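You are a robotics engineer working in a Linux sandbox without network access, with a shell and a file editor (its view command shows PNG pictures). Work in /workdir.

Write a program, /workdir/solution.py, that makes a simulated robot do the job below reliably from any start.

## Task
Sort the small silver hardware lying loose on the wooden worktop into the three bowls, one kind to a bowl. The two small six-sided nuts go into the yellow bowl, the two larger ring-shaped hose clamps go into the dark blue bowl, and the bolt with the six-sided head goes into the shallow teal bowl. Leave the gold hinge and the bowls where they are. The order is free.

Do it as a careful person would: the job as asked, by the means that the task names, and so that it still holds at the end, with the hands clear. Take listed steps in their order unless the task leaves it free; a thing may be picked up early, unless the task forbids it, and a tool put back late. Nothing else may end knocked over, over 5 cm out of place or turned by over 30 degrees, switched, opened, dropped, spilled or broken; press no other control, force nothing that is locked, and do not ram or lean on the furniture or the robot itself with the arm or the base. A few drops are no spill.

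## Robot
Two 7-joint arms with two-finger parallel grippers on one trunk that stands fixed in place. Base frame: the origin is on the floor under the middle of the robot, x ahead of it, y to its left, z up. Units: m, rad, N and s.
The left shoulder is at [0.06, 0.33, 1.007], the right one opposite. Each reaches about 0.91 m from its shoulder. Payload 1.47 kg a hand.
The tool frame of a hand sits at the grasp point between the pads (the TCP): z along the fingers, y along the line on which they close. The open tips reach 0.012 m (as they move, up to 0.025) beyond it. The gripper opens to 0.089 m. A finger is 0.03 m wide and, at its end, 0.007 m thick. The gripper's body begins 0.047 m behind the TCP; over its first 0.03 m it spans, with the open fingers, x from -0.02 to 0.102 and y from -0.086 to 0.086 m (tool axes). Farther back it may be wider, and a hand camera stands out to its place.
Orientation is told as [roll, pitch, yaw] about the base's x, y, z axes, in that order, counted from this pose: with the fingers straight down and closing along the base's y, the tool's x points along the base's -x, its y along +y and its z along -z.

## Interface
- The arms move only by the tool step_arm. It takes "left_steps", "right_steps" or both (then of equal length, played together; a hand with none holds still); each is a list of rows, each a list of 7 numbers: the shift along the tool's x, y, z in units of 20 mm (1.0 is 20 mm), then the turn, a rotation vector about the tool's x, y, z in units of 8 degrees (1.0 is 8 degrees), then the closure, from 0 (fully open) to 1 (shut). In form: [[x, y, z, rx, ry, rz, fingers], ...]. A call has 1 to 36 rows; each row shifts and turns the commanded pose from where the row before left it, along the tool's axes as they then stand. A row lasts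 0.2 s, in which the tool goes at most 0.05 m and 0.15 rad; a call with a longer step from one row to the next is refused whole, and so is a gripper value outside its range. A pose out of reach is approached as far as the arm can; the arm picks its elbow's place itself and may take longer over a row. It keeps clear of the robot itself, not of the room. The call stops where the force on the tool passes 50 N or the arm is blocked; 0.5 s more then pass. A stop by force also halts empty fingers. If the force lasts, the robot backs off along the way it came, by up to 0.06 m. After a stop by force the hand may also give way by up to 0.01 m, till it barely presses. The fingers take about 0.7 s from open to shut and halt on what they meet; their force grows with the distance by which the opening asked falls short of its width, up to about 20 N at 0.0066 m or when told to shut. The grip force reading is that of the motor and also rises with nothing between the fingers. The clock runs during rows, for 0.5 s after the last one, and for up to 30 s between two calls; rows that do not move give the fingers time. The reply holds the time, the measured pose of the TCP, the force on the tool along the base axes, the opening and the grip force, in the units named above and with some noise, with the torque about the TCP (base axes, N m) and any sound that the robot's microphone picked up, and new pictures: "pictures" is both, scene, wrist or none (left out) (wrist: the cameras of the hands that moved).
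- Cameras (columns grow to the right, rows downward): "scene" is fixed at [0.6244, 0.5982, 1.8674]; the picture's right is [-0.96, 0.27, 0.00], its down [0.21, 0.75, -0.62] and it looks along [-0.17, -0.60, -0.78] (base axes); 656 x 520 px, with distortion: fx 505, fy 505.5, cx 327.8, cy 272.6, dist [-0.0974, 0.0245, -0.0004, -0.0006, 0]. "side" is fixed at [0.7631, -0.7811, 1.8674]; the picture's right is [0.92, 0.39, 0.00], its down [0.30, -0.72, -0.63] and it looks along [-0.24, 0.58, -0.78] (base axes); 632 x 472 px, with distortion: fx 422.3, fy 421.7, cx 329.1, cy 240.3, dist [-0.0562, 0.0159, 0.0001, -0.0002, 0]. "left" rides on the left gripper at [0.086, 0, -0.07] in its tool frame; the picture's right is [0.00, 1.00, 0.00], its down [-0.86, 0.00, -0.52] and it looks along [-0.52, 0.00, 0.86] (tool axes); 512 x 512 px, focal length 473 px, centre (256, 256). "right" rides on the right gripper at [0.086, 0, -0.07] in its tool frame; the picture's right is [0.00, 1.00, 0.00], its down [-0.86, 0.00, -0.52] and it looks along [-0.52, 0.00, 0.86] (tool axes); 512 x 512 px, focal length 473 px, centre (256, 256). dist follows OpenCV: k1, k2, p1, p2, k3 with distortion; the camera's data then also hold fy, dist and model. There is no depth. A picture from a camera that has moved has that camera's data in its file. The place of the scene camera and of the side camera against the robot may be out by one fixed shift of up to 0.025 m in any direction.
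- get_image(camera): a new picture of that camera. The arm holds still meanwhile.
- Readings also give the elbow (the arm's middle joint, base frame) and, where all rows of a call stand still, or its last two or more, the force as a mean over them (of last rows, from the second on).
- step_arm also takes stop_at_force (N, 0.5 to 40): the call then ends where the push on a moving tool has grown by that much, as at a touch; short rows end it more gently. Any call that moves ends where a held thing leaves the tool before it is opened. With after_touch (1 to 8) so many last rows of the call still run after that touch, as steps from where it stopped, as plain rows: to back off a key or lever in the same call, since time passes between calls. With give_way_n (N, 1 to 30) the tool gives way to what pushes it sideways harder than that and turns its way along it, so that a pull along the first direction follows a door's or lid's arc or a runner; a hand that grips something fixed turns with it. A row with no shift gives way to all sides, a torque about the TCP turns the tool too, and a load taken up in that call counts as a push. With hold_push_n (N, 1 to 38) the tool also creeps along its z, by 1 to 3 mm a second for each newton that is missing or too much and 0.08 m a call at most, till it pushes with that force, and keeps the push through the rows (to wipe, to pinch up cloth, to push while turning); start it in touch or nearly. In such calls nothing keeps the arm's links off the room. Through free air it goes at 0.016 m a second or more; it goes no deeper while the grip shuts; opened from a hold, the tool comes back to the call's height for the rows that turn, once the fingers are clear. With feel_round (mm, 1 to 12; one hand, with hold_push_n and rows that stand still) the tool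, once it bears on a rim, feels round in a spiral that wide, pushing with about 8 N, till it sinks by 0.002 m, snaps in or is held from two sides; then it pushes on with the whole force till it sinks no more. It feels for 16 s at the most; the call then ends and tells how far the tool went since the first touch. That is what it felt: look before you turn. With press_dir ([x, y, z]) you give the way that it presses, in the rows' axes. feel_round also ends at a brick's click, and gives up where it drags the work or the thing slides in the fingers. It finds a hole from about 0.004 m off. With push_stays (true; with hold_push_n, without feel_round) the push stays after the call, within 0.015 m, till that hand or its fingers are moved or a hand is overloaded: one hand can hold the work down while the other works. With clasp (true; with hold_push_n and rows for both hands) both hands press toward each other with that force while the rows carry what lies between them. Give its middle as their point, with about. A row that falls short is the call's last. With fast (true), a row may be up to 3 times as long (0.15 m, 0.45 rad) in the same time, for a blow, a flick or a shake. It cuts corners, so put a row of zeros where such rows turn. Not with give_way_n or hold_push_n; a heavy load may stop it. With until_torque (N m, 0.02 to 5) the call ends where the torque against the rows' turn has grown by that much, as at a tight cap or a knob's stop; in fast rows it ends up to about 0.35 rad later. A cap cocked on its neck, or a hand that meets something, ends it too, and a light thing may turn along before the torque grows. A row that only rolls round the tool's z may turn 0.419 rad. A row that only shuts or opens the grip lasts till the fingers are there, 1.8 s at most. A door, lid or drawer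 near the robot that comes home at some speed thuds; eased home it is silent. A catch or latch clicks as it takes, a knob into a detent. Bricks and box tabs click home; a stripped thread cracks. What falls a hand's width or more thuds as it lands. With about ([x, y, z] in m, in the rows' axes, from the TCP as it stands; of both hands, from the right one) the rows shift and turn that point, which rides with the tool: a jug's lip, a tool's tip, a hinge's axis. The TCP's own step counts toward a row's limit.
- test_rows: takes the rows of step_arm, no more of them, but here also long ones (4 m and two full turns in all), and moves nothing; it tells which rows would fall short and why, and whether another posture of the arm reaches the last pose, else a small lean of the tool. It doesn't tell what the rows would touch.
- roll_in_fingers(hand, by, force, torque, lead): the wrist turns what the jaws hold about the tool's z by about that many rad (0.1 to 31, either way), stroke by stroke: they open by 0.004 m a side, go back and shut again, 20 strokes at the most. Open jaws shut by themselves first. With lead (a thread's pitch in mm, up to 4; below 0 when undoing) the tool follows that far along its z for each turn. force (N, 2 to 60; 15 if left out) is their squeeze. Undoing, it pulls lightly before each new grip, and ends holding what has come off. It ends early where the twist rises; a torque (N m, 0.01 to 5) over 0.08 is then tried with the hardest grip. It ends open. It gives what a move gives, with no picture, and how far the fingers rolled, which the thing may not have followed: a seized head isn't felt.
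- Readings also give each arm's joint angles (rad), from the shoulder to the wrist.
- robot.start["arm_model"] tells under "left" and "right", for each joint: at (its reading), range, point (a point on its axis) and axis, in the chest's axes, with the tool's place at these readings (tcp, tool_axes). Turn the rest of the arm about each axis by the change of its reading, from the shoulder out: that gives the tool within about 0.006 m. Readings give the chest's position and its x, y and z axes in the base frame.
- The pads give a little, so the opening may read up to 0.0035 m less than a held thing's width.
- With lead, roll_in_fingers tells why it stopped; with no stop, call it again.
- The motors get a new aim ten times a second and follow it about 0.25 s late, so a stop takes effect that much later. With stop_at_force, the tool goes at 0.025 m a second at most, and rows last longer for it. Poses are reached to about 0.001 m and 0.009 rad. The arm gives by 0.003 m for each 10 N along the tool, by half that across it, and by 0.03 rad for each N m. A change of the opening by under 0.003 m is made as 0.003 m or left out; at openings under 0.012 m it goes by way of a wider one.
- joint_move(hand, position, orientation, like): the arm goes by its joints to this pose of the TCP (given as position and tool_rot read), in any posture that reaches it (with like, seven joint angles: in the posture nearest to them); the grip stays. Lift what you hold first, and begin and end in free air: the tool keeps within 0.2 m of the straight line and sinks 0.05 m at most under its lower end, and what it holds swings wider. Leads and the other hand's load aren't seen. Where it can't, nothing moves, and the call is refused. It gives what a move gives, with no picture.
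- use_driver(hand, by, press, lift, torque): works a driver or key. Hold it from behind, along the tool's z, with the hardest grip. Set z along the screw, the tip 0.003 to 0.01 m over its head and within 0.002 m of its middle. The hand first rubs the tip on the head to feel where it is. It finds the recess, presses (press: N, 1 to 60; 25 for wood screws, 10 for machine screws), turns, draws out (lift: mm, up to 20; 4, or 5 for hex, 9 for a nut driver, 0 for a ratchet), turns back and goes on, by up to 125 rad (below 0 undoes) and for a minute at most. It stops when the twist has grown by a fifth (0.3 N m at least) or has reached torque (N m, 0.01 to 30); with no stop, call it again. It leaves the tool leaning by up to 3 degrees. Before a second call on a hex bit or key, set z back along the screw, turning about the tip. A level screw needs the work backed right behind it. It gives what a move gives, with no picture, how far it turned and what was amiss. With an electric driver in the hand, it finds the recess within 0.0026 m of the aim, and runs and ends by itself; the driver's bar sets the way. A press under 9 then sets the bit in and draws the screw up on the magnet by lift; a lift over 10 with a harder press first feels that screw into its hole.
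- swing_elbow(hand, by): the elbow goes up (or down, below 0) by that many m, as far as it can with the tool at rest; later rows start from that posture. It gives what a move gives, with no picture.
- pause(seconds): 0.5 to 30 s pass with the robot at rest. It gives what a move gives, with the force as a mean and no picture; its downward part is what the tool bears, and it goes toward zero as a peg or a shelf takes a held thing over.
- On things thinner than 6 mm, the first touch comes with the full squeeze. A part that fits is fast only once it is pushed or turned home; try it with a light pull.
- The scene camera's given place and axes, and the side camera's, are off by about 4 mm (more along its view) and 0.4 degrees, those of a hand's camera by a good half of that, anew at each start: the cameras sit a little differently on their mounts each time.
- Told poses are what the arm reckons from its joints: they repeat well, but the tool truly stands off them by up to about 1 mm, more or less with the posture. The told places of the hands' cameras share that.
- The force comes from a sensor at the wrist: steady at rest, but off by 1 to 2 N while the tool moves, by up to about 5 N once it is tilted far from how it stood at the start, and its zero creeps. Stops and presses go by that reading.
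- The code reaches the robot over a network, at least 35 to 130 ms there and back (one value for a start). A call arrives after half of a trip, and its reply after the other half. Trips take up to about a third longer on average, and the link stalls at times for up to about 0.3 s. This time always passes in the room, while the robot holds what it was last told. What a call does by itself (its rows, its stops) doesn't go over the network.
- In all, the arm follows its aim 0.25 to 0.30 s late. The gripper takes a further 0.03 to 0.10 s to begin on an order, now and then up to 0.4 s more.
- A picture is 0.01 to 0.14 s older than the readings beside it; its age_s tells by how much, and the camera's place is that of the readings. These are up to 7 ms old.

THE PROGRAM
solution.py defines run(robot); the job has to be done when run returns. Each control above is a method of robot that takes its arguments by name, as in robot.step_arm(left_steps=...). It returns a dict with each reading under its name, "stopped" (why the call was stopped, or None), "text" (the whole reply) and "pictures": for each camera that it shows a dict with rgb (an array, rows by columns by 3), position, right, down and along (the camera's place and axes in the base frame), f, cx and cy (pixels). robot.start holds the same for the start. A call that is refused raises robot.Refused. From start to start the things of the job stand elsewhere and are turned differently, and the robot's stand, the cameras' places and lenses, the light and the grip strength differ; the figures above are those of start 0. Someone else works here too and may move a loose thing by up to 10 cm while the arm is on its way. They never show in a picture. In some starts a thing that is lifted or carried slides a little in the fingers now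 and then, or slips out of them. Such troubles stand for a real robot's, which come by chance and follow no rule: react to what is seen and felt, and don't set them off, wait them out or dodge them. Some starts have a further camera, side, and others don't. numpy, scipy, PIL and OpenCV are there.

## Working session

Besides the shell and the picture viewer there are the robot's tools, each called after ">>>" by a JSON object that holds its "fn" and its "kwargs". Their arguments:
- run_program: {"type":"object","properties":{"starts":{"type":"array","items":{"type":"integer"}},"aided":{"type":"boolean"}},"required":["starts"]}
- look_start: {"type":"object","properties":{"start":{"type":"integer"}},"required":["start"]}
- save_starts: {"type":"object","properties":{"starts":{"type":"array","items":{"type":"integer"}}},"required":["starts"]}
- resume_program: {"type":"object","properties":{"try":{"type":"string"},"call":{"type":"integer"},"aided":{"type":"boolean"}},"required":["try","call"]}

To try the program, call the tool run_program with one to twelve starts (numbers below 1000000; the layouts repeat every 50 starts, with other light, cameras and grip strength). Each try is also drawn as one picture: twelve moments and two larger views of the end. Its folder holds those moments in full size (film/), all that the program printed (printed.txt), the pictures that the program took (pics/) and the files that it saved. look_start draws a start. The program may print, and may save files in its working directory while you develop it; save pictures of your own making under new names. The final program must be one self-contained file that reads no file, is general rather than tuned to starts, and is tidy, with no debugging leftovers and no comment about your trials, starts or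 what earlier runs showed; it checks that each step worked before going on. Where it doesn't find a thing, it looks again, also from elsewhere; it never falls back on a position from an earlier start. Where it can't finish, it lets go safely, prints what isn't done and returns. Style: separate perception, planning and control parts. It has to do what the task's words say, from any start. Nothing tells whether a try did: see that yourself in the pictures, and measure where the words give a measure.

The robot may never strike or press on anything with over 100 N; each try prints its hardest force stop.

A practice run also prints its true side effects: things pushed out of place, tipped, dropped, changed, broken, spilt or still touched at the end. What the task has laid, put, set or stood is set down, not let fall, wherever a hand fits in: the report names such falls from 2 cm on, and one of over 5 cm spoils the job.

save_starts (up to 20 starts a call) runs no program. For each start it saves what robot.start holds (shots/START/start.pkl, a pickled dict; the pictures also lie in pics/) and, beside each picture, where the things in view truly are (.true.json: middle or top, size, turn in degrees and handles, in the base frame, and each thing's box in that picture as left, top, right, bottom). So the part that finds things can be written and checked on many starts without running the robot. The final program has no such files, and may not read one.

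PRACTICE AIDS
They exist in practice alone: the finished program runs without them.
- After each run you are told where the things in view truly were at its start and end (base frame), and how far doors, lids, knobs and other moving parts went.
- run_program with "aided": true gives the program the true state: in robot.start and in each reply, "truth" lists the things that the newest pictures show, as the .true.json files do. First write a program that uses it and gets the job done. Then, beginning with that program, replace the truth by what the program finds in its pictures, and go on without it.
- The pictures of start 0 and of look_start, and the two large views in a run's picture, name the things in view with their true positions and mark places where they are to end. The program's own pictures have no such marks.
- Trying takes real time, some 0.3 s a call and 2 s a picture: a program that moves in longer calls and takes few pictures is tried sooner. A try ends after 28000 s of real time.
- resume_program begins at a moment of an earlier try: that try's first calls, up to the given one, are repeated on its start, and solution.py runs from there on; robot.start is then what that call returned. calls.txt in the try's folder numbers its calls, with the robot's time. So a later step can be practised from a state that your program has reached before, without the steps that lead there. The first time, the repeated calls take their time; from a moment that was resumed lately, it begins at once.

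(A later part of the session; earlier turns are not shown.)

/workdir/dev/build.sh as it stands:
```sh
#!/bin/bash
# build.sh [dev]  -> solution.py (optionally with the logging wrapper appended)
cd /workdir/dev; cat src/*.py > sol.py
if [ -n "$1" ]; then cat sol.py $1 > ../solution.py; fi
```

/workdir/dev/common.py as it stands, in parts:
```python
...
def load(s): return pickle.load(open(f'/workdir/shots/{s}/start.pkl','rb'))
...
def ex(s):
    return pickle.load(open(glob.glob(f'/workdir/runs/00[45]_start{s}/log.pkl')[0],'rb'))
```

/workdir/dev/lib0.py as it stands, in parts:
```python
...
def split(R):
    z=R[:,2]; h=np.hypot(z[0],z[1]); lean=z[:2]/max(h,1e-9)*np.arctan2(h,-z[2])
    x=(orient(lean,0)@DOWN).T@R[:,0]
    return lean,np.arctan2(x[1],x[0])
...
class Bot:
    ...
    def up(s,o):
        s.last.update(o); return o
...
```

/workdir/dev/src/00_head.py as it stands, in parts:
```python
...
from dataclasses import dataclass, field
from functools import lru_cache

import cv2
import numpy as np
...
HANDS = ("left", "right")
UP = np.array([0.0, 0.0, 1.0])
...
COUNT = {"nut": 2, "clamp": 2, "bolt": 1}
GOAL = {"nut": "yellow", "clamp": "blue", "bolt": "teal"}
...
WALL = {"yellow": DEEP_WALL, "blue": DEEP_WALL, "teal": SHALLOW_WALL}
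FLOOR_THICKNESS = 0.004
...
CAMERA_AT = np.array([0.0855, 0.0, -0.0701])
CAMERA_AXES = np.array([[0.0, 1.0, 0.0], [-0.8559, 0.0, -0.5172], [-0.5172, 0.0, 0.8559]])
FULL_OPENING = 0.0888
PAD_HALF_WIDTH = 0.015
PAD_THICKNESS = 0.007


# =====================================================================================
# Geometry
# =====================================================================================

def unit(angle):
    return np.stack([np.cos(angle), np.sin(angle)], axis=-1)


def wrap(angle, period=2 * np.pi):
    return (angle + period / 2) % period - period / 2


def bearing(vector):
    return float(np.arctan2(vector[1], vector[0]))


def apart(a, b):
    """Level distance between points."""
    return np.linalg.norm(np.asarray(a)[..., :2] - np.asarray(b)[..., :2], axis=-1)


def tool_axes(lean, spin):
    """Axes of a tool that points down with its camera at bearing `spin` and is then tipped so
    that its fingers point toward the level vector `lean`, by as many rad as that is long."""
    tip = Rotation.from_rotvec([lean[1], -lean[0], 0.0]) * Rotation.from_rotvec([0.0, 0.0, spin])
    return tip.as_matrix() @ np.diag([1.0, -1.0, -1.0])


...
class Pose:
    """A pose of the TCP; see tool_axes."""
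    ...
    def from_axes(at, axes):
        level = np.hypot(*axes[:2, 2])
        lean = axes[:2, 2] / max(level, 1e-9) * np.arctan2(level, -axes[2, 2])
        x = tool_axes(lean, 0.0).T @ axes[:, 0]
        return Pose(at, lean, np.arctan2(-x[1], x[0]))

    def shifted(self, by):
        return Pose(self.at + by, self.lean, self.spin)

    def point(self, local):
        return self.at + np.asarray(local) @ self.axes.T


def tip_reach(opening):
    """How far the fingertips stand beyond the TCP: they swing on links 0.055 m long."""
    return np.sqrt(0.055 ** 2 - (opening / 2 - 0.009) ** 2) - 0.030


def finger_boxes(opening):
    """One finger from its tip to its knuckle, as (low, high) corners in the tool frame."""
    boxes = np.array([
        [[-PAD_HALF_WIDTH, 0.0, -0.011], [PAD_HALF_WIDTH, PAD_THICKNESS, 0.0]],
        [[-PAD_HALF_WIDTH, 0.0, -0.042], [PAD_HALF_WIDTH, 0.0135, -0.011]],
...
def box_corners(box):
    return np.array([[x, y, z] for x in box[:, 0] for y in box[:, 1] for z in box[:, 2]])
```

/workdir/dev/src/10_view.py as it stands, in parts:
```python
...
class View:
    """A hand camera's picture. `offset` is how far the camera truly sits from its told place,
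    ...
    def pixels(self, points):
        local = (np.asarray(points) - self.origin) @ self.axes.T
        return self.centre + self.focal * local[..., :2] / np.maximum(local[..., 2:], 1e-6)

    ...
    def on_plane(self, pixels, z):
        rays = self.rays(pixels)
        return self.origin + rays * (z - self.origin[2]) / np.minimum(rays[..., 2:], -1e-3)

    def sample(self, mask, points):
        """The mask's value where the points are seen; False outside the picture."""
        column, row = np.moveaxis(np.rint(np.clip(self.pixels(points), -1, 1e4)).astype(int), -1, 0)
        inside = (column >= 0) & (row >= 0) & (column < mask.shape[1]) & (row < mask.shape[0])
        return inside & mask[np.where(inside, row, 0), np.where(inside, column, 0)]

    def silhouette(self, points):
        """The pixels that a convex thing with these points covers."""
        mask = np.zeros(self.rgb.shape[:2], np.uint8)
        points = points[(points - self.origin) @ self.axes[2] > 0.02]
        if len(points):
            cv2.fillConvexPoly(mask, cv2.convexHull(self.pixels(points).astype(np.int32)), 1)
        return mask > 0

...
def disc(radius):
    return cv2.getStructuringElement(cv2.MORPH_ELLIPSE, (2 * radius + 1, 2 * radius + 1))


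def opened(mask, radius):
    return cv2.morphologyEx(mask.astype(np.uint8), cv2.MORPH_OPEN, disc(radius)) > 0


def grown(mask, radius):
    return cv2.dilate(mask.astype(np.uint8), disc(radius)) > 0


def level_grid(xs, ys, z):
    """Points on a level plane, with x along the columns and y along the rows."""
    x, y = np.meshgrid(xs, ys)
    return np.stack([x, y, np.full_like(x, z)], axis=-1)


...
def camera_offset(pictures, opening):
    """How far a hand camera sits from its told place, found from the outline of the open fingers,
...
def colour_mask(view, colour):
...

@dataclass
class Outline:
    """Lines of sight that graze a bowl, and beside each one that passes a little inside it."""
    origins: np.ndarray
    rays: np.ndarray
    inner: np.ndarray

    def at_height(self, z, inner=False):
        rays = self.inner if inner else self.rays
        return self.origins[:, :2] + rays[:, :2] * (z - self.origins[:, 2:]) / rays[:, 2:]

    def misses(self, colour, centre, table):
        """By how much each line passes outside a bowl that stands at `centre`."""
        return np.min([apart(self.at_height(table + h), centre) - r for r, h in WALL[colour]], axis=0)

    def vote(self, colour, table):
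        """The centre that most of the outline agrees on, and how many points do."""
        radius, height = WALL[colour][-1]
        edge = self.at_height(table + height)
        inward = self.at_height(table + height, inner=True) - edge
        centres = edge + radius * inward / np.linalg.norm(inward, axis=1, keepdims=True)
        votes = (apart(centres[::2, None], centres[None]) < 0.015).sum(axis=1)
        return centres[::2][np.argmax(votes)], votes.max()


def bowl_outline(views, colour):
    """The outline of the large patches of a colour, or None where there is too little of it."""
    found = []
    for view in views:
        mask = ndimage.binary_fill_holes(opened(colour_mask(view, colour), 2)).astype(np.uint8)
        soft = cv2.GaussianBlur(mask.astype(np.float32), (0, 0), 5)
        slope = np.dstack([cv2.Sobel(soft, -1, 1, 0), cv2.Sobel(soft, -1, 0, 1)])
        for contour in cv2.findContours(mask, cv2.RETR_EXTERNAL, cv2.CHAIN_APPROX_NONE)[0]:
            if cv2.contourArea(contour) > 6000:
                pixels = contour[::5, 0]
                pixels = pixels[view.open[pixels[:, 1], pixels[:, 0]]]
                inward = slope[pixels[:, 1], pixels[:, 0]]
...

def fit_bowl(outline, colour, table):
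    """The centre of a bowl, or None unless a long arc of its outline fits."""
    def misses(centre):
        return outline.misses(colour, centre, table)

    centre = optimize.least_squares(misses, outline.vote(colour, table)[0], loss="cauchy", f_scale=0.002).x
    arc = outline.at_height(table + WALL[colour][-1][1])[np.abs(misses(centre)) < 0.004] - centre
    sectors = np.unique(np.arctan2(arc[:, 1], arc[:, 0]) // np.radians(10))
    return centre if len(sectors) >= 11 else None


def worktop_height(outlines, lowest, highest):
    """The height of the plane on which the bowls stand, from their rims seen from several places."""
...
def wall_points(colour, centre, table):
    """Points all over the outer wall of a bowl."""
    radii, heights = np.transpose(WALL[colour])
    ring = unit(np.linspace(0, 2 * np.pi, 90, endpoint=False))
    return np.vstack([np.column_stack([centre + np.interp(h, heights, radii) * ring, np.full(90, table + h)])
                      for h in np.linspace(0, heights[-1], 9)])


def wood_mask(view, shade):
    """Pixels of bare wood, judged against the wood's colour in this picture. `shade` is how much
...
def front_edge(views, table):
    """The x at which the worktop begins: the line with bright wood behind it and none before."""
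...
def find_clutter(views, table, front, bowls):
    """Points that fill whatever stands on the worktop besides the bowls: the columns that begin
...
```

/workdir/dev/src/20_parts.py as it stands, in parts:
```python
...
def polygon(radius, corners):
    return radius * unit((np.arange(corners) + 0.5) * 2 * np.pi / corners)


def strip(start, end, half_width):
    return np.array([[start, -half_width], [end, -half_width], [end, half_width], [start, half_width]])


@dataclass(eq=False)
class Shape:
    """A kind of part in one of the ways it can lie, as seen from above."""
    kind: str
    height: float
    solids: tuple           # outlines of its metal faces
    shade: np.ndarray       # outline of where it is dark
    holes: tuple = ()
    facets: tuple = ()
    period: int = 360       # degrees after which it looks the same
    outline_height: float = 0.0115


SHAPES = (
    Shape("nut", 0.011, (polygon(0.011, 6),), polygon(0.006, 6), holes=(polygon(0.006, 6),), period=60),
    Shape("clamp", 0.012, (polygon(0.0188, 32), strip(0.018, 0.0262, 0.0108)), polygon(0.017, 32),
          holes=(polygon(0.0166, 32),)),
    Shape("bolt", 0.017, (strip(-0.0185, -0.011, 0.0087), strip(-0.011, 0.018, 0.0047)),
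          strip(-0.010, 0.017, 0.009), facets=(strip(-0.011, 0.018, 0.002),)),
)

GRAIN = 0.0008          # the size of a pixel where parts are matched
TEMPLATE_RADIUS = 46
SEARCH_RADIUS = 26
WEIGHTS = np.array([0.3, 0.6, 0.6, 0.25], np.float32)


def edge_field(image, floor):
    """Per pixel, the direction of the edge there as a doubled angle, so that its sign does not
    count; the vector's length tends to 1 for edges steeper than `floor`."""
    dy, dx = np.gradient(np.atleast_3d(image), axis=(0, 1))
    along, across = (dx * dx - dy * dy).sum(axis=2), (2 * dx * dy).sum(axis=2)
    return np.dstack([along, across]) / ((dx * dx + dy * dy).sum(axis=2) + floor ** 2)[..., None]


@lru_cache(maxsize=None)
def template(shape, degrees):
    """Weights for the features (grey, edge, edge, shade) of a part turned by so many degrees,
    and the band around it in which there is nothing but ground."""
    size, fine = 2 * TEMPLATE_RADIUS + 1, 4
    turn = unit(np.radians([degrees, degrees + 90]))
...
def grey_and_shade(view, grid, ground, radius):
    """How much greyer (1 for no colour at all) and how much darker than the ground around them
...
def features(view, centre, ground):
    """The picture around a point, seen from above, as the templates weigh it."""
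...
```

View /workdir/dev/a.png

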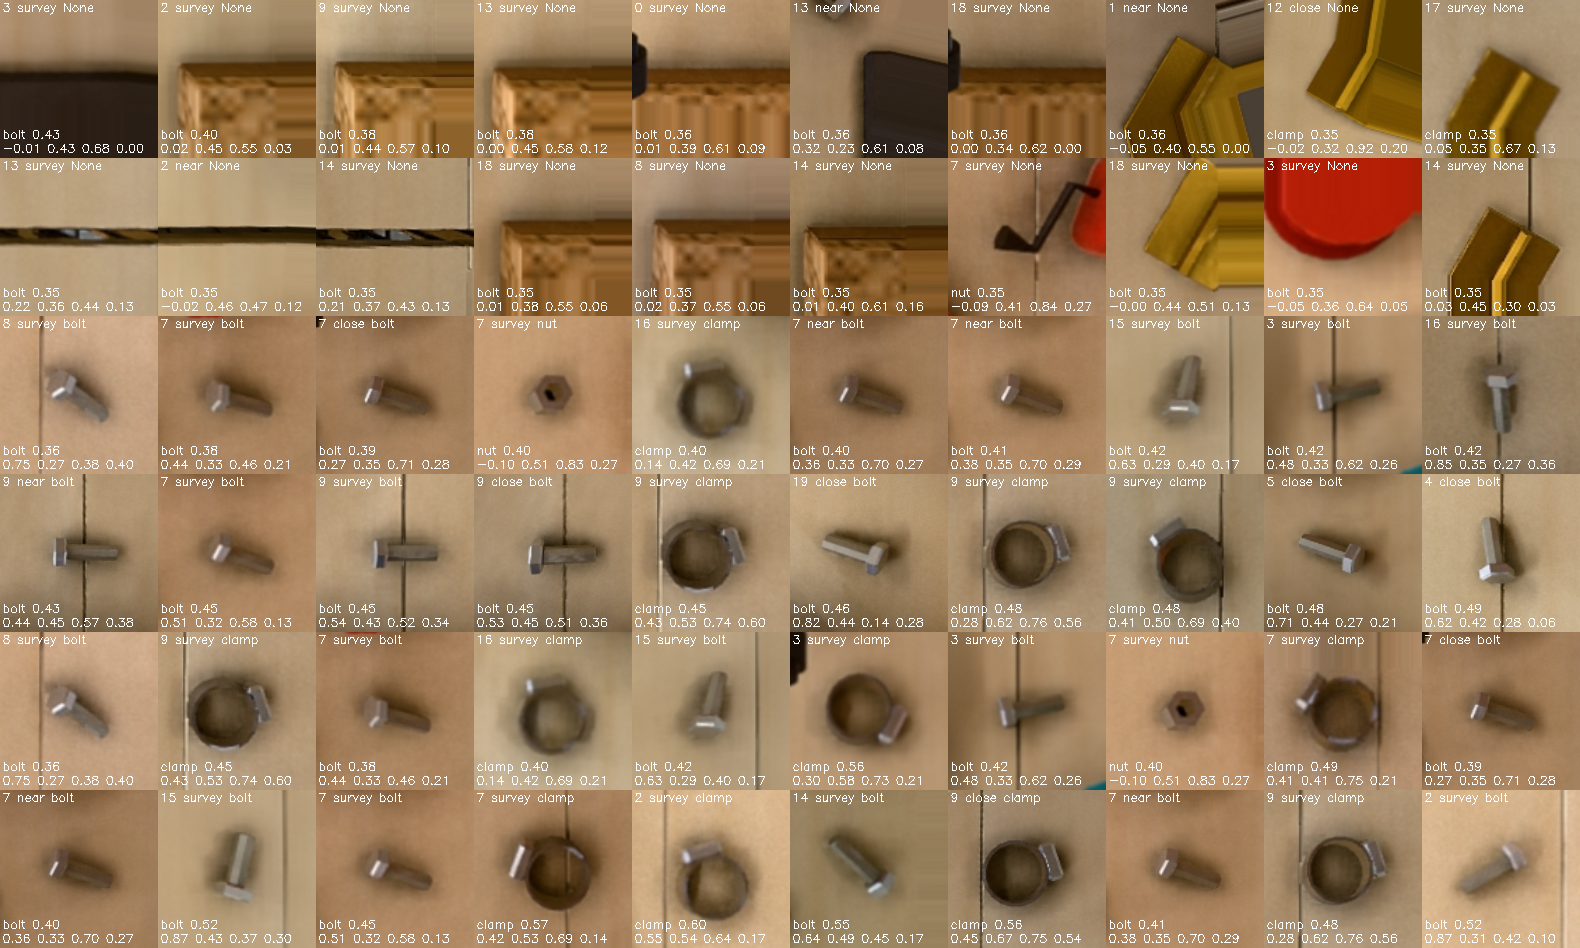

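```bash
cd /workdir/dev; python - <<'E'
import pickle,numpy as np
d=pickle.load(open('/workdir/shots/0/start.pkl','rb'))
print(d.keys())
import pprint; pprint.pprint(d['arm_model'],width=200)
from common import *
for s in (12,1,7):
  for e in ex(s)['log']:
    if e['tag']=='close':
        h=e['cam']; st=e['state']; print(s,h,st[h+'_position'],st[h+'_tool_rot'],st[h+'_elbow'],st[h+'_joint angles'])
E
head -c 1500 /workdir/runs/003_start0/calls.txt
```

```text
dict_keys(['stopped', 'text', 'time_s', 'left_position', 'left_tool_rot', 'left_force', 'left_wrist_torque', 'left_width', 'left_grip_force', 'left_joint angles', 'left_elbow', 'right_position', 'right_tool_rot', 'right_force', 'right_wrist_torque', 'right_width', 'right_grip_force', 'right_joint angles', 'right_elbow', 'chest position', 'chest axes', 'pictures', 'arm_model'])
{'left': {'at': [0.72134, -0.19984, 0.06737, 1.42855, 0.01414, 1.91271, -2.34939],
          'axis': [[0.0, 0.0, -1.0], [0.6603, 0.751, 0.0], [0.1491, -0.1311, -0.9801], [0.7084, 0.7056, 0.0134], [-0.6617, 0.6707, -0.3351], [0.7119, 0.7023, 0.0], [0.0002, -0.0002, 1.0]],
          'point': [[0.06, 0.33, 0.0], [0.06, 0.33, 0.0], [0.0163, 0.3684, 0.2872], [0.0525, 0.3319, 0.2976], [0.2601, 0.1199, 0.4854], [0.2601, 0.1199, 0.4854], [0.3135, 0.0658, 0.3883]],
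          'range': [[-3.05433, 3.05433], [-2.02458, 2.05949], [-3.05433, 3.05433], [-0.05236, 3.15905], [-3.05433, 3.05433], [-1.65806, 3.10669], [-3.05433, 3.05433]],
          'slides': [False, False, False, False, False, False, False],
          'tcp': [0.3135, 0.0658, 0.2385],
          'tool_axes': [[-1.0, 0.0, 0.0002], [0.0, 1.0, 0.0002], [-0.0002, 0.0002, -1.0]]},
 'right': {'at': [1.26798, -0.65397, -0.42569, 1.60675, -0.29967, 2.12407, -2.37993],
           'axis': [[0.0, 0.0, 1.0], [-0.9545, 0.2982, 0.0], [-0.1814, -0.5807, 0.7937], [-0.7716, 0.5844, 0.2512], [0.6159, 0.5873, 0.5251], [-0.6902, 0.7237, 0.0], [-0.0003, -0.0003, -1.0]],
           'point': [[0.06, -0.33, 0.0], [0.06, -0.33, 0.0], [0.0068, -0.5001, 0.2325], [0.0389, -0.4704, 0.2616], [0.2374, -0.3126, 0.5045], [0.2374, -0.3126, 0.5045], [0.2924, -0.2602, 0.4075]],
           'range': [[-3.05433, 3.05433], [-2.02458, 2.05949], [-3.05433, 3.05433], [-0.05236, 3.15905], [-3.05433, 3.05433], [-1.65806, 3.10669], [-3.05433, 3.05433]],
           'slides': [False, False, False, False, False, False, False],
           'tcp': [0.2924, -0.2602, 0.2577],
           'tool_axes': [[-1.0, 0.0, 0.0003], [0.0, 1.0, -0.0003], [-0.0003, -0.0003, -1.0]]}}
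12 left [0.6928, 0.4318, 1.0496] [0.002, 0.124, -2.983] [0.243, 0.371, 1.2379] [-0.26, 0.504, 0.15, 1.159, -0.075, 1.358, 0.037]
12 left [0.6932, 0.3189, 1.0487] [0.0, 0.072, 3.121] [0.2538, 0.3459, 1.2322] [-0.155, 0.541, 0.272, 1.105, -0.145, 1.443, 0.07]
12 right [0.5789, -0.2052, 1.0506] [-0.002, 0.002, -1.744] [0.1609, -0.2912, 1.2839] [0.529, 0.201, -0.335, 1.567, 0.068, 1.388, -1.21]
12 right [0.6774, -0.193, 1.05] [0.003, 0.072, -2.923] [0.244, -0.2698, 1.2329] [0.389, 0.536, -0.267, 1.107, 0.136, 1.442, -0.068]
12 right [0.7622, -0.2302, 1.0505] [0.003, 0.498, -3.0] [0.23, -0.2851, 1.2471] [0.332, 0.459, -0.248, 1.393, 0.15, 0.808, -0.082]
1 left [0.6242, 0.2644, 1.0505] [0.003, 0.0, -2.958] [0.2071, 0.3491, 1.265] [-0.318, 0.361, 0.557, 1.389, -0.187, 1.442, 0.415]
1 left [0.6679, 0.1695, 1.0504] [0.004, 0.053, 2.885] [0.2608, 0.3201, 1.2259] [-0.093, 0.59, 0.578, 1.08, -0.312, 1.497, 0.154]
1 right [0.5623, -0.5047, 1.0501] [0.003, 0.002, -2.487] [0.1819, -0.31, 1.278] [0.538, 0.309, -1.035, 1.578, 0.269, 1.405, -1.175]
1 right [0.7305, -0.3583, 1.0508] [0.005, 0.291, 3.103] [0.2462, -0.2699, 1.231] [0.511, 0.586, -0.827, 1.262, 0.489, 1.182, -0.25]
1 right [0.5755, -0.3109, 1.0498] [0.0, -0.002, 2.787] [0.1491, -0.286, 1.287] [0.913, 0.209, -0.981, 1.649, 0.178, 1.379, 0.264]
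7 left [0.6548, 0.4316, 1.0495] [-0.004, -0.002, 2.297] [0.234, 0.3919, 1.241] [-0.468, 0.504, 0.45, 1.171, -0.215, 1.51, -0.897]
7 left [0.5972, 0.3539, 1.0504] [-0.004, -0.005, 2.045] [0.1699, 0.3602, 1.282] [-0.496, 0.23, 0.525, 1.55, -0.122, 1.391, -1.058]
7 right [0.6936, -0.476, 1.0491] [0.0, 0.163, 2.918] [0.2572, -0.3243, 1.2302] [0.197, 0.579, -0.665, 1.164, 0.375, 1.347, -0.188]
7 right [0.7271, -0.3688, 1.0513] [-0.005, 0.27, 3.08] [0.2441, -0.2951, 1.2381] [0.347, 0.527, -0.593, 1.253, 0.339, 1.178, -0.171]
7 right [0.7816, -0.3885, 1.0502] [0.0, 0.569, 3.061] [0.2429, -0.296, 1.2391] [0.333, 0.518, -0.552, 1.403, 0.394, 0.737, -0.218]
1 5.7 s step_arm
2 11.3 s step_arm
3 15.7 s step_arm
4 17.1 s step_arm
5 17.9 s step_arm
6 17.9 s get_image
7 21.0 s step_arm
8 21.8 s step_arm
9 21.8 s get_image
10 23.2 s step_arm
11 24.0 s step_arm
12 24.1 s get_image
13 24.9 s step_arm
14 25.7 s step_arm
15 25.8 s get_image
16 31.0 s step_arm
17 31.8 s step_arm
18 31.9 s get_image
19 36.1 s step_arm
20 39.1 s step_arm
21 40.3 s step_arm
22 40.4 s get_image
23 41.6 s step_arm
24 43.7 s step_arm
25 44.9 s step_arm
26 45.0 s get_image
27 46.7 s step_arm
28 51.3 s step_arm
29 52.5 s step_arm
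30 56.8 s step_arm
31 58.9 s step_arm
32 60.5 s step_arm
33 61.7 s step_arm
34 65.6 s step_arm
35 67.0 s step_arm
36 67.8 s step_arm
37 69.0 s step_arm
38 72.9 s step_arm
39 74.1 s step_arm
40 74.9 s step_arm
41 76.1 s step_arm
42 80.2 s step_arm
43 81.4 s step_arm
44 84.2 s step_arm
45 85.6 s step_arm
46 89.7 s step_arm
47 90.7 s pause
48 92.0 s step_arm
49 93.0 s step_arm
50 94.4 s step_arm
51 96.7 s step_arm
52 97.7 s pause
53 99.0 s step_arm
54 101.0 s step_arm
55 101.0 s test_rows
56 102.0 s step_arm
57 102.1 s test_rows
58 103.1 s step_arm
59 103.2 s test_rows
60 104.2 s step_arm
61 104.2 s test_rows
62 105.7 s step_arm
63 106.6 s step_arm
64 107.4 s step_arm
65 108.4 s step_arm
66 108.4 s get_image
67 108.5 s get_image
68 109.3 s step_arm
69 110.9 s step_arm
70 112.3 s step_arm
71 113.5 s step_arm
72 115.5 s step_arm
```

```bash
cd /workdir/dev; python - <<'E'
p='src/00_head.py'; s=open(p).read()
s=s.replace('''    tip = Rotation.from_rotvec([lean[1], -lean[0], 0.0]) * Rotation.from_rotvec([0.0, 0.0, spin])
    return tip.as_matrix() @ np.diag([1.0, -1.0, -1.0])
''','''    cos, sin = np.cos(spin), np.sin(spin)
    tipped = cv2.Rodrigues(np.array([lean[1], -lean[0], 0.0]))[0]
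    return tipped @ np.array([[cos, sin, 0.0], [sin, -cos, 0.0], [0.0, 0.0, -1.0]])
''')
s=s.replace('''        return self.at + np.asarray(local) @ self.axes.T
''','''        return self.at + np.asarray(local) @ self.axes.T

    def local(self, points):
        return (points - self.at) @ self.axes

    def toward(self, goal, step, turn):
        """Poses from here to the goal that are at most `step` m and `turn` rad apart."""
        shift, tip, spin = goal.at - self.at, goal.lean - self.lean, goal.spin - self.spin
        count = int(max(np.linalg.norm(shift) / step, (np.linalg.norm(tip) + abs(spin)) / turn)) + 1
        return [Pose(self.at + t * shift, self.lean + t * tip, self.spin + t * spin)
                for t in np.arange(1, count + 1) / count]
''')
s=s.replace('''PAD_THICKNESS = 0.007
''','''PAD_THICKNESS = 0.007
BODY_BOXES = np.array([
    [[-0.024, -0.052, -0.085], [0.030, 0.052, -0.046]],
    [[-0.038, -0.052, -0.160], [0.038, 0.052, -0.085]],
    [[-0.057, -0.016, -0.119], [0.000, 0.016, -0.081]],
    [[0.030, -0.008, -0.128], [0.090, 0.008, -0.085]],
    [[0.079, -0.016, -0.097], [0.110, 0.016, -0.064]],
])

# The arm: its wrist joint lies behind the TCP and off the tool's axis, toward the shoulder.
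UPPER_ARM, FOREARM, LINK_RADIUS = 0.298, 0.351, 0.05
WRIST_BACK, WRIST_ASIDE = 0.247, 0.076
''')
s=s.replace('''def apart(a, b):''','''def direction(vector):
    return vector / (np.linalg.norm(vector) + 1e-12)


def apart(a, b):''')
s=s.replace('''def tool_axes(lean''','''def off_segment(points, a, b):
    """Distance of points from the segment between a and b."""
    along = np.clip((points - a) @ (b - a) / ((b - a) @ (b - a)), 0.0, 1.0)
    return np.linalg.norm(points - a - along[:, None] * (b - a), axis=1)


def tool_axes(lean''')
open(p,'w').write(s)

p='src/20_parts.py'; s=open(p).read()
a=s.index('@dataclass(eq=False)\nclass Shape'); b=s.index('GRAIN =')
s=s[:a]+'''@dataclass
class Grip:
    """A way to take a part: the jaws close along a line at `degrees` through the point `x`."""
    degrees: float
    x: float
    width: float
    cost: float = 0.0


@dataclass(eq=False)
class Shape:
    """A kind of part in one of the ways it can lie, as seen from above."""
    kind: str
    height: float
    solids: tuple           # outlines of its metal faces
    shade: np.ndarray       # outline of where it is dark
    grips: tuple
    holes: tuple = ()
    facets: tuple = ()
    period: int = 360       # degrees after which it looks the same
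    outline_height: float = 0.0115


SHAPES = (
    Shape("nut", 0.011, (polygon(0.011, 6),), polygon(0.006, 6), holes=(polygon(0.006, 6),), period=60,
          grips=(Grip(0, 0.0, 0.019), Grip(60, 0.0, 0.019), Grip(120, 0.0, 0.019))),
    Shape("clamp", 0.012, (polygon(0.0188, 32), strip(0.018, 0.0262, 0.0108)), polygon(0.017, 32),
          holes=(polygon(0.0166, 32),),
          grips=(Grip(90, 0.001, 0.036), Grip(72, 0.001, 0.037, 0.05), Grip(108, 0.001, 0.037, 0.05),
                 Grip(0, 0.004, 0.044, 0.2))),
    Shape("bolt", 0.017, (strip(-0.0185, -0.011, 0.0087), strip(-0.011, 0.018, 0.0047)),
          strip(-0.010, 0.017, 0.009), facets=(strip(-0.011, 0.018, 0.002),),
          grips=(Grip(90, -0.011, 0.017), Grip(0, 0.0, 0.039, 0.5))),
)

'''+s[b:]
a=s.index('@dataclass(eq=False)\nclass Part')
s=s[:a]+'''@dataclass(eq=False)
class Part:
    shape: Shape
    at: np.ndarray      # on the surface that it lies on
    yaw: float
    score: float
    bowl: str = None    # the bowl that it lies in

    def points(self):
        """The corners of its outline, at its foot and at its top."""
        outline = self.at[:2] + np.vstack(self.shape.solids) @ unit(self.yaw + np.array([0, np.pi / 2]))
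        return np.vstack([np.column_stack([outline, np.full(len(outline), self.at[2] + h)])
                          for h in (0.0, self.shape.height)])


def match(seen, shape):
    """The best fit of a shape to some features: its score, its shift and its turn."""
    weighted = seen * WEIGHTS

    def fit(degrees):
        _, score, _, cell = cv2.minMaxLoc(cv2.matchTemplate(weighted, template(shape, degrees % 360)[0], cv2.TM_CCORR))
        return score, degrees % 360, cell

    rough = max(fit(degrees) for degrees in range(0, shape.period, 15))[1]
    score, degrees, (column, row) = max(fit(rough + step) for step in range(-6, 7, 3))
    weights, band = template(shape, degrees)
    grey = seen[row:row + len(band), column:column + len(band), 0]
    too_little_metal = max(0.25 - (grey * weights[..., 0]).sum(), 0.0)
    too_much_metal = max(cv2.GaussianBlur(grey, (0, 0), 2.5)[band].max(), 0.0)
    score -= 0.5 * too_little_metal + 0.3 * too_much_metal
    return score, (np.array([column, row]) - SEARCH_RADIUS) * GRAIN, np.radians(degrees)


def identify(view, pixel, z, ground):
    """The part that best explains what is seen near a pixel, lying on the plane at height z."""
    parts = []
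    for height in {shape.outline_height for shape in SHAPES}:
        centre = view.on_plane(pixel, z + height)
        seen = features(view, centre, ground)
        for shape in SHAPES:
            if shape.outline_height == height:
                score, shift, yaw = match(seen, shape)
                parts.append(Part(shape, np.append(centre[:2] + shift, z), yaw, score))
    return max(parts, key=lambda part: part.score)


def blobs(view, z, ground):
    """Pixels at which something small and partly grey stands out from the ground, a plane at height z."""
    step = 0.0015
    rows, columns = np.nonzero(ground[::8, ::8])
    if len(rows) < 30:
        return []
    extent = view.on_plane(8 * np.column_stack([columns, rows]), z)[:, :2]
    extent = np.clip(extent, view.origin[:2] - 0.5, view.origin[:2] + 0.5)
    grid = level_grid(*(np.arange(c.min() - 0.02, c.max() + 0.02, step) for c in extent.T), z + 0.008)
    grey, shade, valid = grey_and_shade(view, grid, ground, 22)
    stands_out = cv2.morphologyEx(np.clip(2 * grey, 0, 1) + np.clip(1.5 * shade, 0, 1), cv2.MORPH_OPEN, disc(1))
    soft = cv2.GaussianBlur(stands_out, (0, 0), 7)
    peaks = valid & (soft > 0.17) & (soft == cv2.dilate(soft, disc(10)))
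    return view.pixels(grid[peaks & grown(stands_out > 0.6, 12) & grown(opened(grey > 0.15, 1), 20)])
'''
open(p,'w').write(s)
E
cat > src/30_world.py <<'E'


# =====================================================================================
# Perception: the world as last seen
# =====================================================================================

@dataclass
class World:
    table: float                # height of the worktop
    front: float                # x of its front edge
    bowls: dict                 # colour -> centre
    clutter: np.ndarray
    parts: list = field(default_factory=list)

    @staticmethod
    def from_survey(views):
        outlines = {colour: outline for colour in WALL if (outline := bowl_outline(views, colour))}
        if not outlines:
            return None
        lowest = min(view.origin[2] for view in views)
        table = worktop_height(outlines, lowest - 0.65, lowest - 0.25)
        fits = {colour: fit_bowl(outline, colour, table, 110) for colour, outline in outlines.items()}
        bowls = {colour: centre for colour, centre in fits.items() if centre is not None}
        if not bowls:
            return None
        front = front_edge(views, table)
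        world = World(table, front, bowls, find_clutter(views, table, front, bowls))
        world.parts = distinct([part for view in views for part in world.parts_in(view)])
        return world

    def update(self, view):
        """Take in a new picture, and return the parts that it shows."""
        for colour, known in self.bowls.items():
            outline = bowl_outline([view], colour)
            centre = outline and fit_bowl(outline, colour, self.table, 70)
            if centre is not None and apart(centre, known) > 0.008:
                self.bowls[colour] = centre
        found = distinct(self.parts_in(view))
        grounds = self.grounds(view)
        unseen = [part for part in self.parts if not view.sample(grounds[part.bowl], part.points()).all()]
        self.parts = found + [part for part in unseen if all(apart(part.at, new.at) > 0.02 for new in found)]
        return found

    def level(self, bowl):
        return self.table + (FLOOR_THICKNESS if bowl else 0.0)

    def grounds(self, view):
        """The pixels that show the inside of each bowl, and under None those of the worktop."""
        behind_edge = level_grid([self.front + 0.004, 1.3], [-1.0, 1.0], self.table)
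        masks = {None: view.open & view.silhouette(np.linspace(*behind_edge, 50).reshape(-1, 3))}
        for colour, centre in self.bowls.items():
            wall = wall_points(colour, centre, self.table)
            masks[None] &= ~grown(view.silhouette(wall), 4)
            masks[colour] = view.open & ~grown(~view.silhouette(wall[wall[:, 2] == wall[:, 2].max()]), 6)
        return masks

    def parts_in(self, view):
        found = []
        for bowl, ground in self.grounds(view).items():
            z = self.level(bowl)
            plain = ground & (colour_mask(view, bowl) if bowl else wood_mask(view, 1.0))
            for pixel in blobs(view, z, ground):
                ring = view.on_plane(pixel, z) + 0.04 * np.pad(polygon(1.0, 36), ((0, 0), (0, 1)))
                if view.sample(plain, ring).sum() >= 0.65 * max(view.sample(ground, ring).sum(), 12):
                    part = identify(view, pixel, z, ground)
                    part.bowl = bowl
                    if part.score > LEAST_SCORE and view.sample(ground, part.points()).mean() > 0.7:
                        found.append(part)
        return found

    def shows_floor(self, view, colour, spot):
        """Whether the picture shows the inside of that bowl all around a spot."""
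        around = np.vstack([spot + np.pad(polygon(r, 24), ((0, 0), (0, 1))) for r in (0.02, 0.03, 0.04)])
        inside = ndimage.binary_fill_holes(colour_mask(view, colour) | ~view.open) & view.open
        return view.sample(inside, around).sum() > 0.8 * max(view.sample(view.open, around).sum(), 10)

    def sorted_count(self, kind):
        return sum(part.shape.kind == kind and part.bowl == GOAL[kind] for part in self.parts)

    def strays(self):
        """The parts that are not in their bowls: the likeliest of each kind, as many as are missing."""
        strays = []
        for kind, count in COUNT.items():
            loose = [part for part in self.parts if part.shape.kind == kind and part.bowl != GOAL[kind]]
            loose.sort(key=lambda part: -part.score)
            strays += loose[:max(count - self.sorted_count(kind), 0)]
        return strays


def distinct(parts):
    """Of all sightings of one thing, the best."""
    kept = []
    for part in sorted(parts, key=lambda part: -part.score):
        if all(apart(part.at, other.at) > 0.02 for other in kept):
            kept.append(part)
    return kept
E
cat > src/40_plan.py <<'E'


# =====================================================================================
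# Planning
# =====================================================================================

@dataclass
class Visit:
    """A place where the hand comes down: it looks from `hover` and opens or shuts at `pose`."""
    pose: Pose
    hover: Pose
    opening: float
    width: float
    cost: float
    spot: np.ndarray


def fingertips(opening):
    corners = box_corners(finger_boxes(opening)[0])
    return np.vstack([corners, corners * [1, -1, 1]])


def depth_below(axes, points):
    """How far the lowest of some points of the tool frame lies below the TCP."""
    return -(points @ axes[2]).min()


def pinch_point(axes, width, height):
    """The middle of as much of the pads as a part of that height covers, in the tool frame."""
    x, back = np.meshgrid(np.linspace(-PAD_HALF_WIDTH, PAD_HALF_WIDTH, 31), np.linspace(0.0, 0.03, 31))
    pad = np.column_stack([x.ravel(), np.zeros(x.size), tip_reach(width) - back.ravel()])
    heights = pad @ axes[2]
    return pad[heights < heights.min() + height - TIP_GAP].mean(axis=0)


def cheapest(options, evaluate):
    """The best result over (cost, ...) options, where evaluating can only add to the cost."""
    best = None
    for option in sorted(options, key=lambda option: option[0]):
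        if best and option[0] >= best.cost:
            break
        result = evaluate(*option)
        if result and (not best or result.cost < best.cost):
            best = result
    return best


class Planner:
    """Plans for one arm among the things of the world, leaving out the part that it is to take."""

    def __init__(self, shoulder, world, target=None):
        self.shoulder, self.world = shoulder, world
        self.others = [part for part in world.parts if part is not target]
        self.solid = np.vstack([wall_points(colour, centre, world.table) for colour, centre in world.bowls.items()]
                               + [part.points() for part in self.others])

    # ---- reach and room

    def azimuth(self, point):
        return bearing(point[:2] - self.shoulder[:2])

    def wrist(self, pose):
        back, axis = pose.point([0.0, 0.0, -WRIST_BACK]), pose.axes[:, 2]
        inward = self.shoulder - back
        return back + WRIST_ASIDE * direction(inward - (inward @ axis) * axis)

    def reaches(self, pose):
        return 0.3 < np.linalg.norm(self.wrist(pose) - self.shoulder) < UPPER_ARM + FOREARM - 0.01

    def within_reach(self, pose):
        """The pose, leaning outward as much more as the arm needs; None if that does not help."""
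        outward = unit(self.azimuth(pose.at))
        leaning = (Pose(pose.at, pose.lean + extra * outward, pose.spin) for extra in np.arange(0.0, 1.2, 0.02))
        return next((p for p in leaning if self.reaches(p) and np.linalg.norm(p.lean) < MOST_LEAN), None)

    def links(self, pose):
        """The axes of the wrist and of the forearm, with the elbow up."""
        wrist = self.wrist(pose)
        span = np.linalg.norm(wrist - self.shoulder)
        line = (wrist - self.shoulder) / span
        along = (span ** 2 + UPPER_ARM ** 2 - FOREARM ** 2) / (2 * span)
        rise = np.sqrt(max(UPPER_ARM ** 2 - along ** 2, 0.0)) * direction(UP - line[2] * line)
        chain = [pose.point([0, 0, -0.19]), pose.point([0, 0, -WRIST_BACK]), wrist, self.shoulder + along * line + 0.8 * rise]
        return list(zip(chain, chain[1:]))

    def room(self, points, poses, opening):
        """The least distance between some points and the hand and arm at these poses."""
        boxes = np.vstack([BODY_BOXES, finger_boxes(opening)])
        least = 0.05
        for pose in poses:
            local = pose.local(points[np.linalg.norm(points - pose.at, axis=1) < 0.22])
            local[:, 1] = np.abs(local[:, 1])
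            outside = np.maximum(np.maximum(boxes[:, None, 0] - local, local - boxes[:, None, 1]), 0.0)
            least = np.linalg.norm(outside, axis=2).min(initial=least)
            for a, b in self.links(pose):
                high = points[points[:, 2] > min(a[2], b[2]) - LINK_RADIUS - least]
                least = (off_segment(high, a, b) - LINK_RADIUS).min(initial=least)
        return least

    def risk(self, poses, opening):
        """A cost for passing close to things. Bowls and parts must not be touched; the map of
        the clutter errs on the large side, so entering it is only a last resort."""
        solid = self.room(self.solid, poses, opening)
        if solid < 0.003:
            return np.inf
        clutter = self.room(self.world.clutter, poses, opening)
        return 50 * max(0.015 - solid, 0.0) + 30 * max(0.02 - clutter, 0.0) + 3 * (clutter < 0.003)

    def blindness(self, pose, point):
        """A cost for things that stand close to the camera's line of sight to a point."""
        things = np.vstack([self.solid, self.world.clutter])
        things = things[things[:, 2] > point[2] + 0.02]
        return 20 * (0.03 - off_segment(things, pose.point(CAMERA_AT), point).min(initial=0.03))

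    # ---- places

    def visit(self, cost, pose, opening, width, spot):
        """Complete a pose at the worktop with a way down to it, or None where there is none."""
        if not self.reaches(pose):
            return None
        body = np.vstack([box_corners(box) for box in BODY_BOXES])
        hover = self.within_reach(pose.shifted(0.035 * UP - 0.05 * pose.axes[:, 2]))
        if not hover or pose.at[2] - depth_below(pose.axes, body) < spot[2] + 0.012:
            return None
        cost += self.risk([pose], opening)
        if np.isfinite(cost):
            cost += 0.5 * self.risk(pose.toward(hover, 0.02, 0.2), opening) + self.blindness(hover, spot)
        return Visit(pose, hover, opening, width, cost, spot) if np.isfinite(cost) else None

    def grasp(self, part, spin_now=None):
        """The best way to take a part, or None."""
        azimuth = self.azimuth(part.at)
        if apart(part.at, self.shoulder) > MOST_REACH:
            return None

        def options():
            for grip, flip, skew in product(part.shape.grips, (0, np.pi), (0, 0.2, -0.2, 0.35, -0.35)):
                turn = wrap(part.yaw + np.radians(grip.degrees - 90) + flip + skew - azimuth)
                if abs(turn) < MOST_TURN:
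                    spin = azimuth + turn
                    cost = grip.cost + 2 * abs(skew) + 0.1 * abs(turn)
                    cost += 0.0 if spin_now is None else 0.4 * min(abs(spin - spin_now), 0.5)
                    for pitch, roll, slide, play in product(np.arange(-6, 15) * 0.075, (0, 0.15, -0.15),
                                                            (0, 0.008, -0.008), (0.018, 0.010)):
                        extra = abs(pitch) + 3 * abs(roll) + 50 * abs(slide) + 50 * (0.018 - play)
                        yield cost + extra, grip, spin, pitch, roll, slide, play

        def evaluate(cost, grip, spin, pitch, roll, slide, play):
            lean = pitch * unit(spin) + roll * unit(spin + np.pi / 2)
            axes = tool_axes(lean, spin)
            if not self.reaches(Pose(part.at - 0.03 * axes[:, 2], lean, spin)) and pitch > 0.3:
                return None
            at = part.at[:2] + grip.x * unit(part.yaw) + slide * unit(spin)
            at = at - (axes @ pinch_point(axes, grip.width, part.shape.height))[:2]
            z = part.at[2] + TIP_GAP + depth_below(axes, fingertips(grip.width))
            return self.visit(cost, Pose([*at, z], lean, spin), grip.width + play, grip.width, part.at)

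        return cheapest(options(), evaluate)

    def release(self, spots, load, grasp):
        """The best way to set down `load` (points of the tool frame) on one of the (cost, spot)s."""
        lowest = np.vstack([load, fingertips(grasp.width)])

        def options():
            for (cost, spot), pitch, turn in product(spots, np.arange(14) * 0.075, (0, 0.4, -0.4)):
                if apart(spot, self.shoulder) < MOST_REACH:
                    spin = self.azimuth(spot) + turn
                    tilt = np.arccos(np.clip(tool_axes(pitch * unit(0.0), 0.0)[2] @ grasp.pose.axes[2], -1, 1))
                    crowd = sum(30 * max(0.065 - apart(spot, part.at), 0.0) for part in self.others)
                    yield cost + crowd + 0.3 * pitch + 0.7 * tilt + 0.3 * abs(turn), spot, pitch * unit(spin), spin

        def evaluate(cost, spot, lean, spin):
            axes = tool_axes(lean, spin)
            at = [*(spot - axes @ load.mean(axis=0))[:2], spot[2] + depth_below(axes, lowest)]
            return self.visit(cost, Pose(at, lean, spin), grasp.width + RELEASE_PLAY, grasp.width, spot)

        return cheapest(options(), evaluate)

    def spots_in(self, colour, leave_room):
        """Spots on a bowl's floor with their costs: its middle, or beside it to leave room."""
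        floor, best = WALL[colour][0][0] - 0.032, 0.033 if leave_room else 0.0
        rings = [(r, polygon(r, 12 if r else 1)) for r in np.arange(0.0, floor + 0.001, 0.011)]
        return [(8 * abs(r - best), np.append(self.world.bowls[colour] + offset, self.world.level(colour)))
                for r, ring in rings for offset in ring]

    def spots_between(self, other_shoulder):
        """Free spots on the worktop from which the other arm can take over, with their costs."""
        spots = level_grid(np.arange(self.world.front + 0.06, 0.85, 0.03), np.arange(-0.36, 0.37, 0.03),
                           self.world.table).reshape(-1, 3)
        things = np.vstack([self.solid, self.world.clutter])
        free = [(apart(things, spot).min(), spot) for spot in spots if apart(spot, other_shoulder) < 0.78]
        return [(4 * max(apart(spot, other_shoulder) - 0.6, 0.0) + 20 * max(0.08 - room, 0.0), spot)
                for room, spot in free if room > 0.04]

    def viewpoint(self, point, distance):
        """A pose from which the camera looks at a point, as steeply as the arm can; or None."""
        azimuth = self.azimuth(point)
        for pitch in np.arange(0.5, MOST_LEAN, 0.05):
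            axes = tool_axes(pitch * unit(azimuth), azimuth)
            pose = Pose(point - axes @ (CAMERA_AT + distance * CAMERA_AXES[2]), pitch * unit(azimuth), azimuth)
            if self.reaches(pose) and self.risk([pose], FULL_OPENING) < 0.3:
                return pose
        return None

    # ---- routes

    def route(self, start, goal, opening):
        """Poses up from the start, across as low as is clear, and down to the goal."""
        def over(height):
            corners = [start] + [p.shifted(max(height - p.at[2], 0.0) * UP) for p in (start, goal)] + [goal]
            poses = [p for a, b in zip(corners, corners[1:]) for p in a.toward(b, 0.025, 0.12)]
            return [self.within_reach(pose) or pose for pose in poses[:-1]] + [goal]

        def room(poses):
            return min(self.room(things, poses, opening) for things in (self.solid, self.world.clutter))

        enough = min(room([start, goal]), 0.025) - 0.002
        routes = [over(self.world.table + height) for height in (TRAVEL_HEIGHT, 0.17, 0.22, 0.3)]
        return max(routes, key=lambda poses: min(room(poses), enough))


def survey_poses(row, column):
    """Where both hands hold their cameras for one pair of pictures of the worktop."""
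    x, z, pitch = row
    axes = tool_axes([pitch, 0.0], 0.0)
    return {hand: Pose(np.array([x, y, z]) - axes @ CAMERA_AT, [pitch, 0.0], 0.0) for hand, y in zip(HANDS, column)}


def rest_pose(shoulder):
    """High over the front of the worktop, out of the other arm's way."""
    at = np.array([0.42, np.sign(shoulder[1]) * 0.5, 1.27])
    azimuth = bearing(at - shoulder)
    return Pose(at, 0.3 * unit(azimuth), azimuth)
E
cat > src/50_control.py <<'E'


# =====================================================================================
# Control
# =====================================================================================

class Mishap(Exception):
    """A step did not work out."""


class Arm:
    """One arm with its gripper and camera. `readings` is shared by both arms."""

    def __init__(self, robot, readings, hand):
        self.robot, self.readings, self.hand = robot, readings, hand
        self.shoulder = np.add(readings["chest position"], readings["arm_model"][hand]["point"][0])
        self.camera_offset = np.zeros(3)
        self.closure = 0.0

    def read(self, name):
        return np.array(self.readings[f"{self.hand}_{name}"])

    def pose(self):
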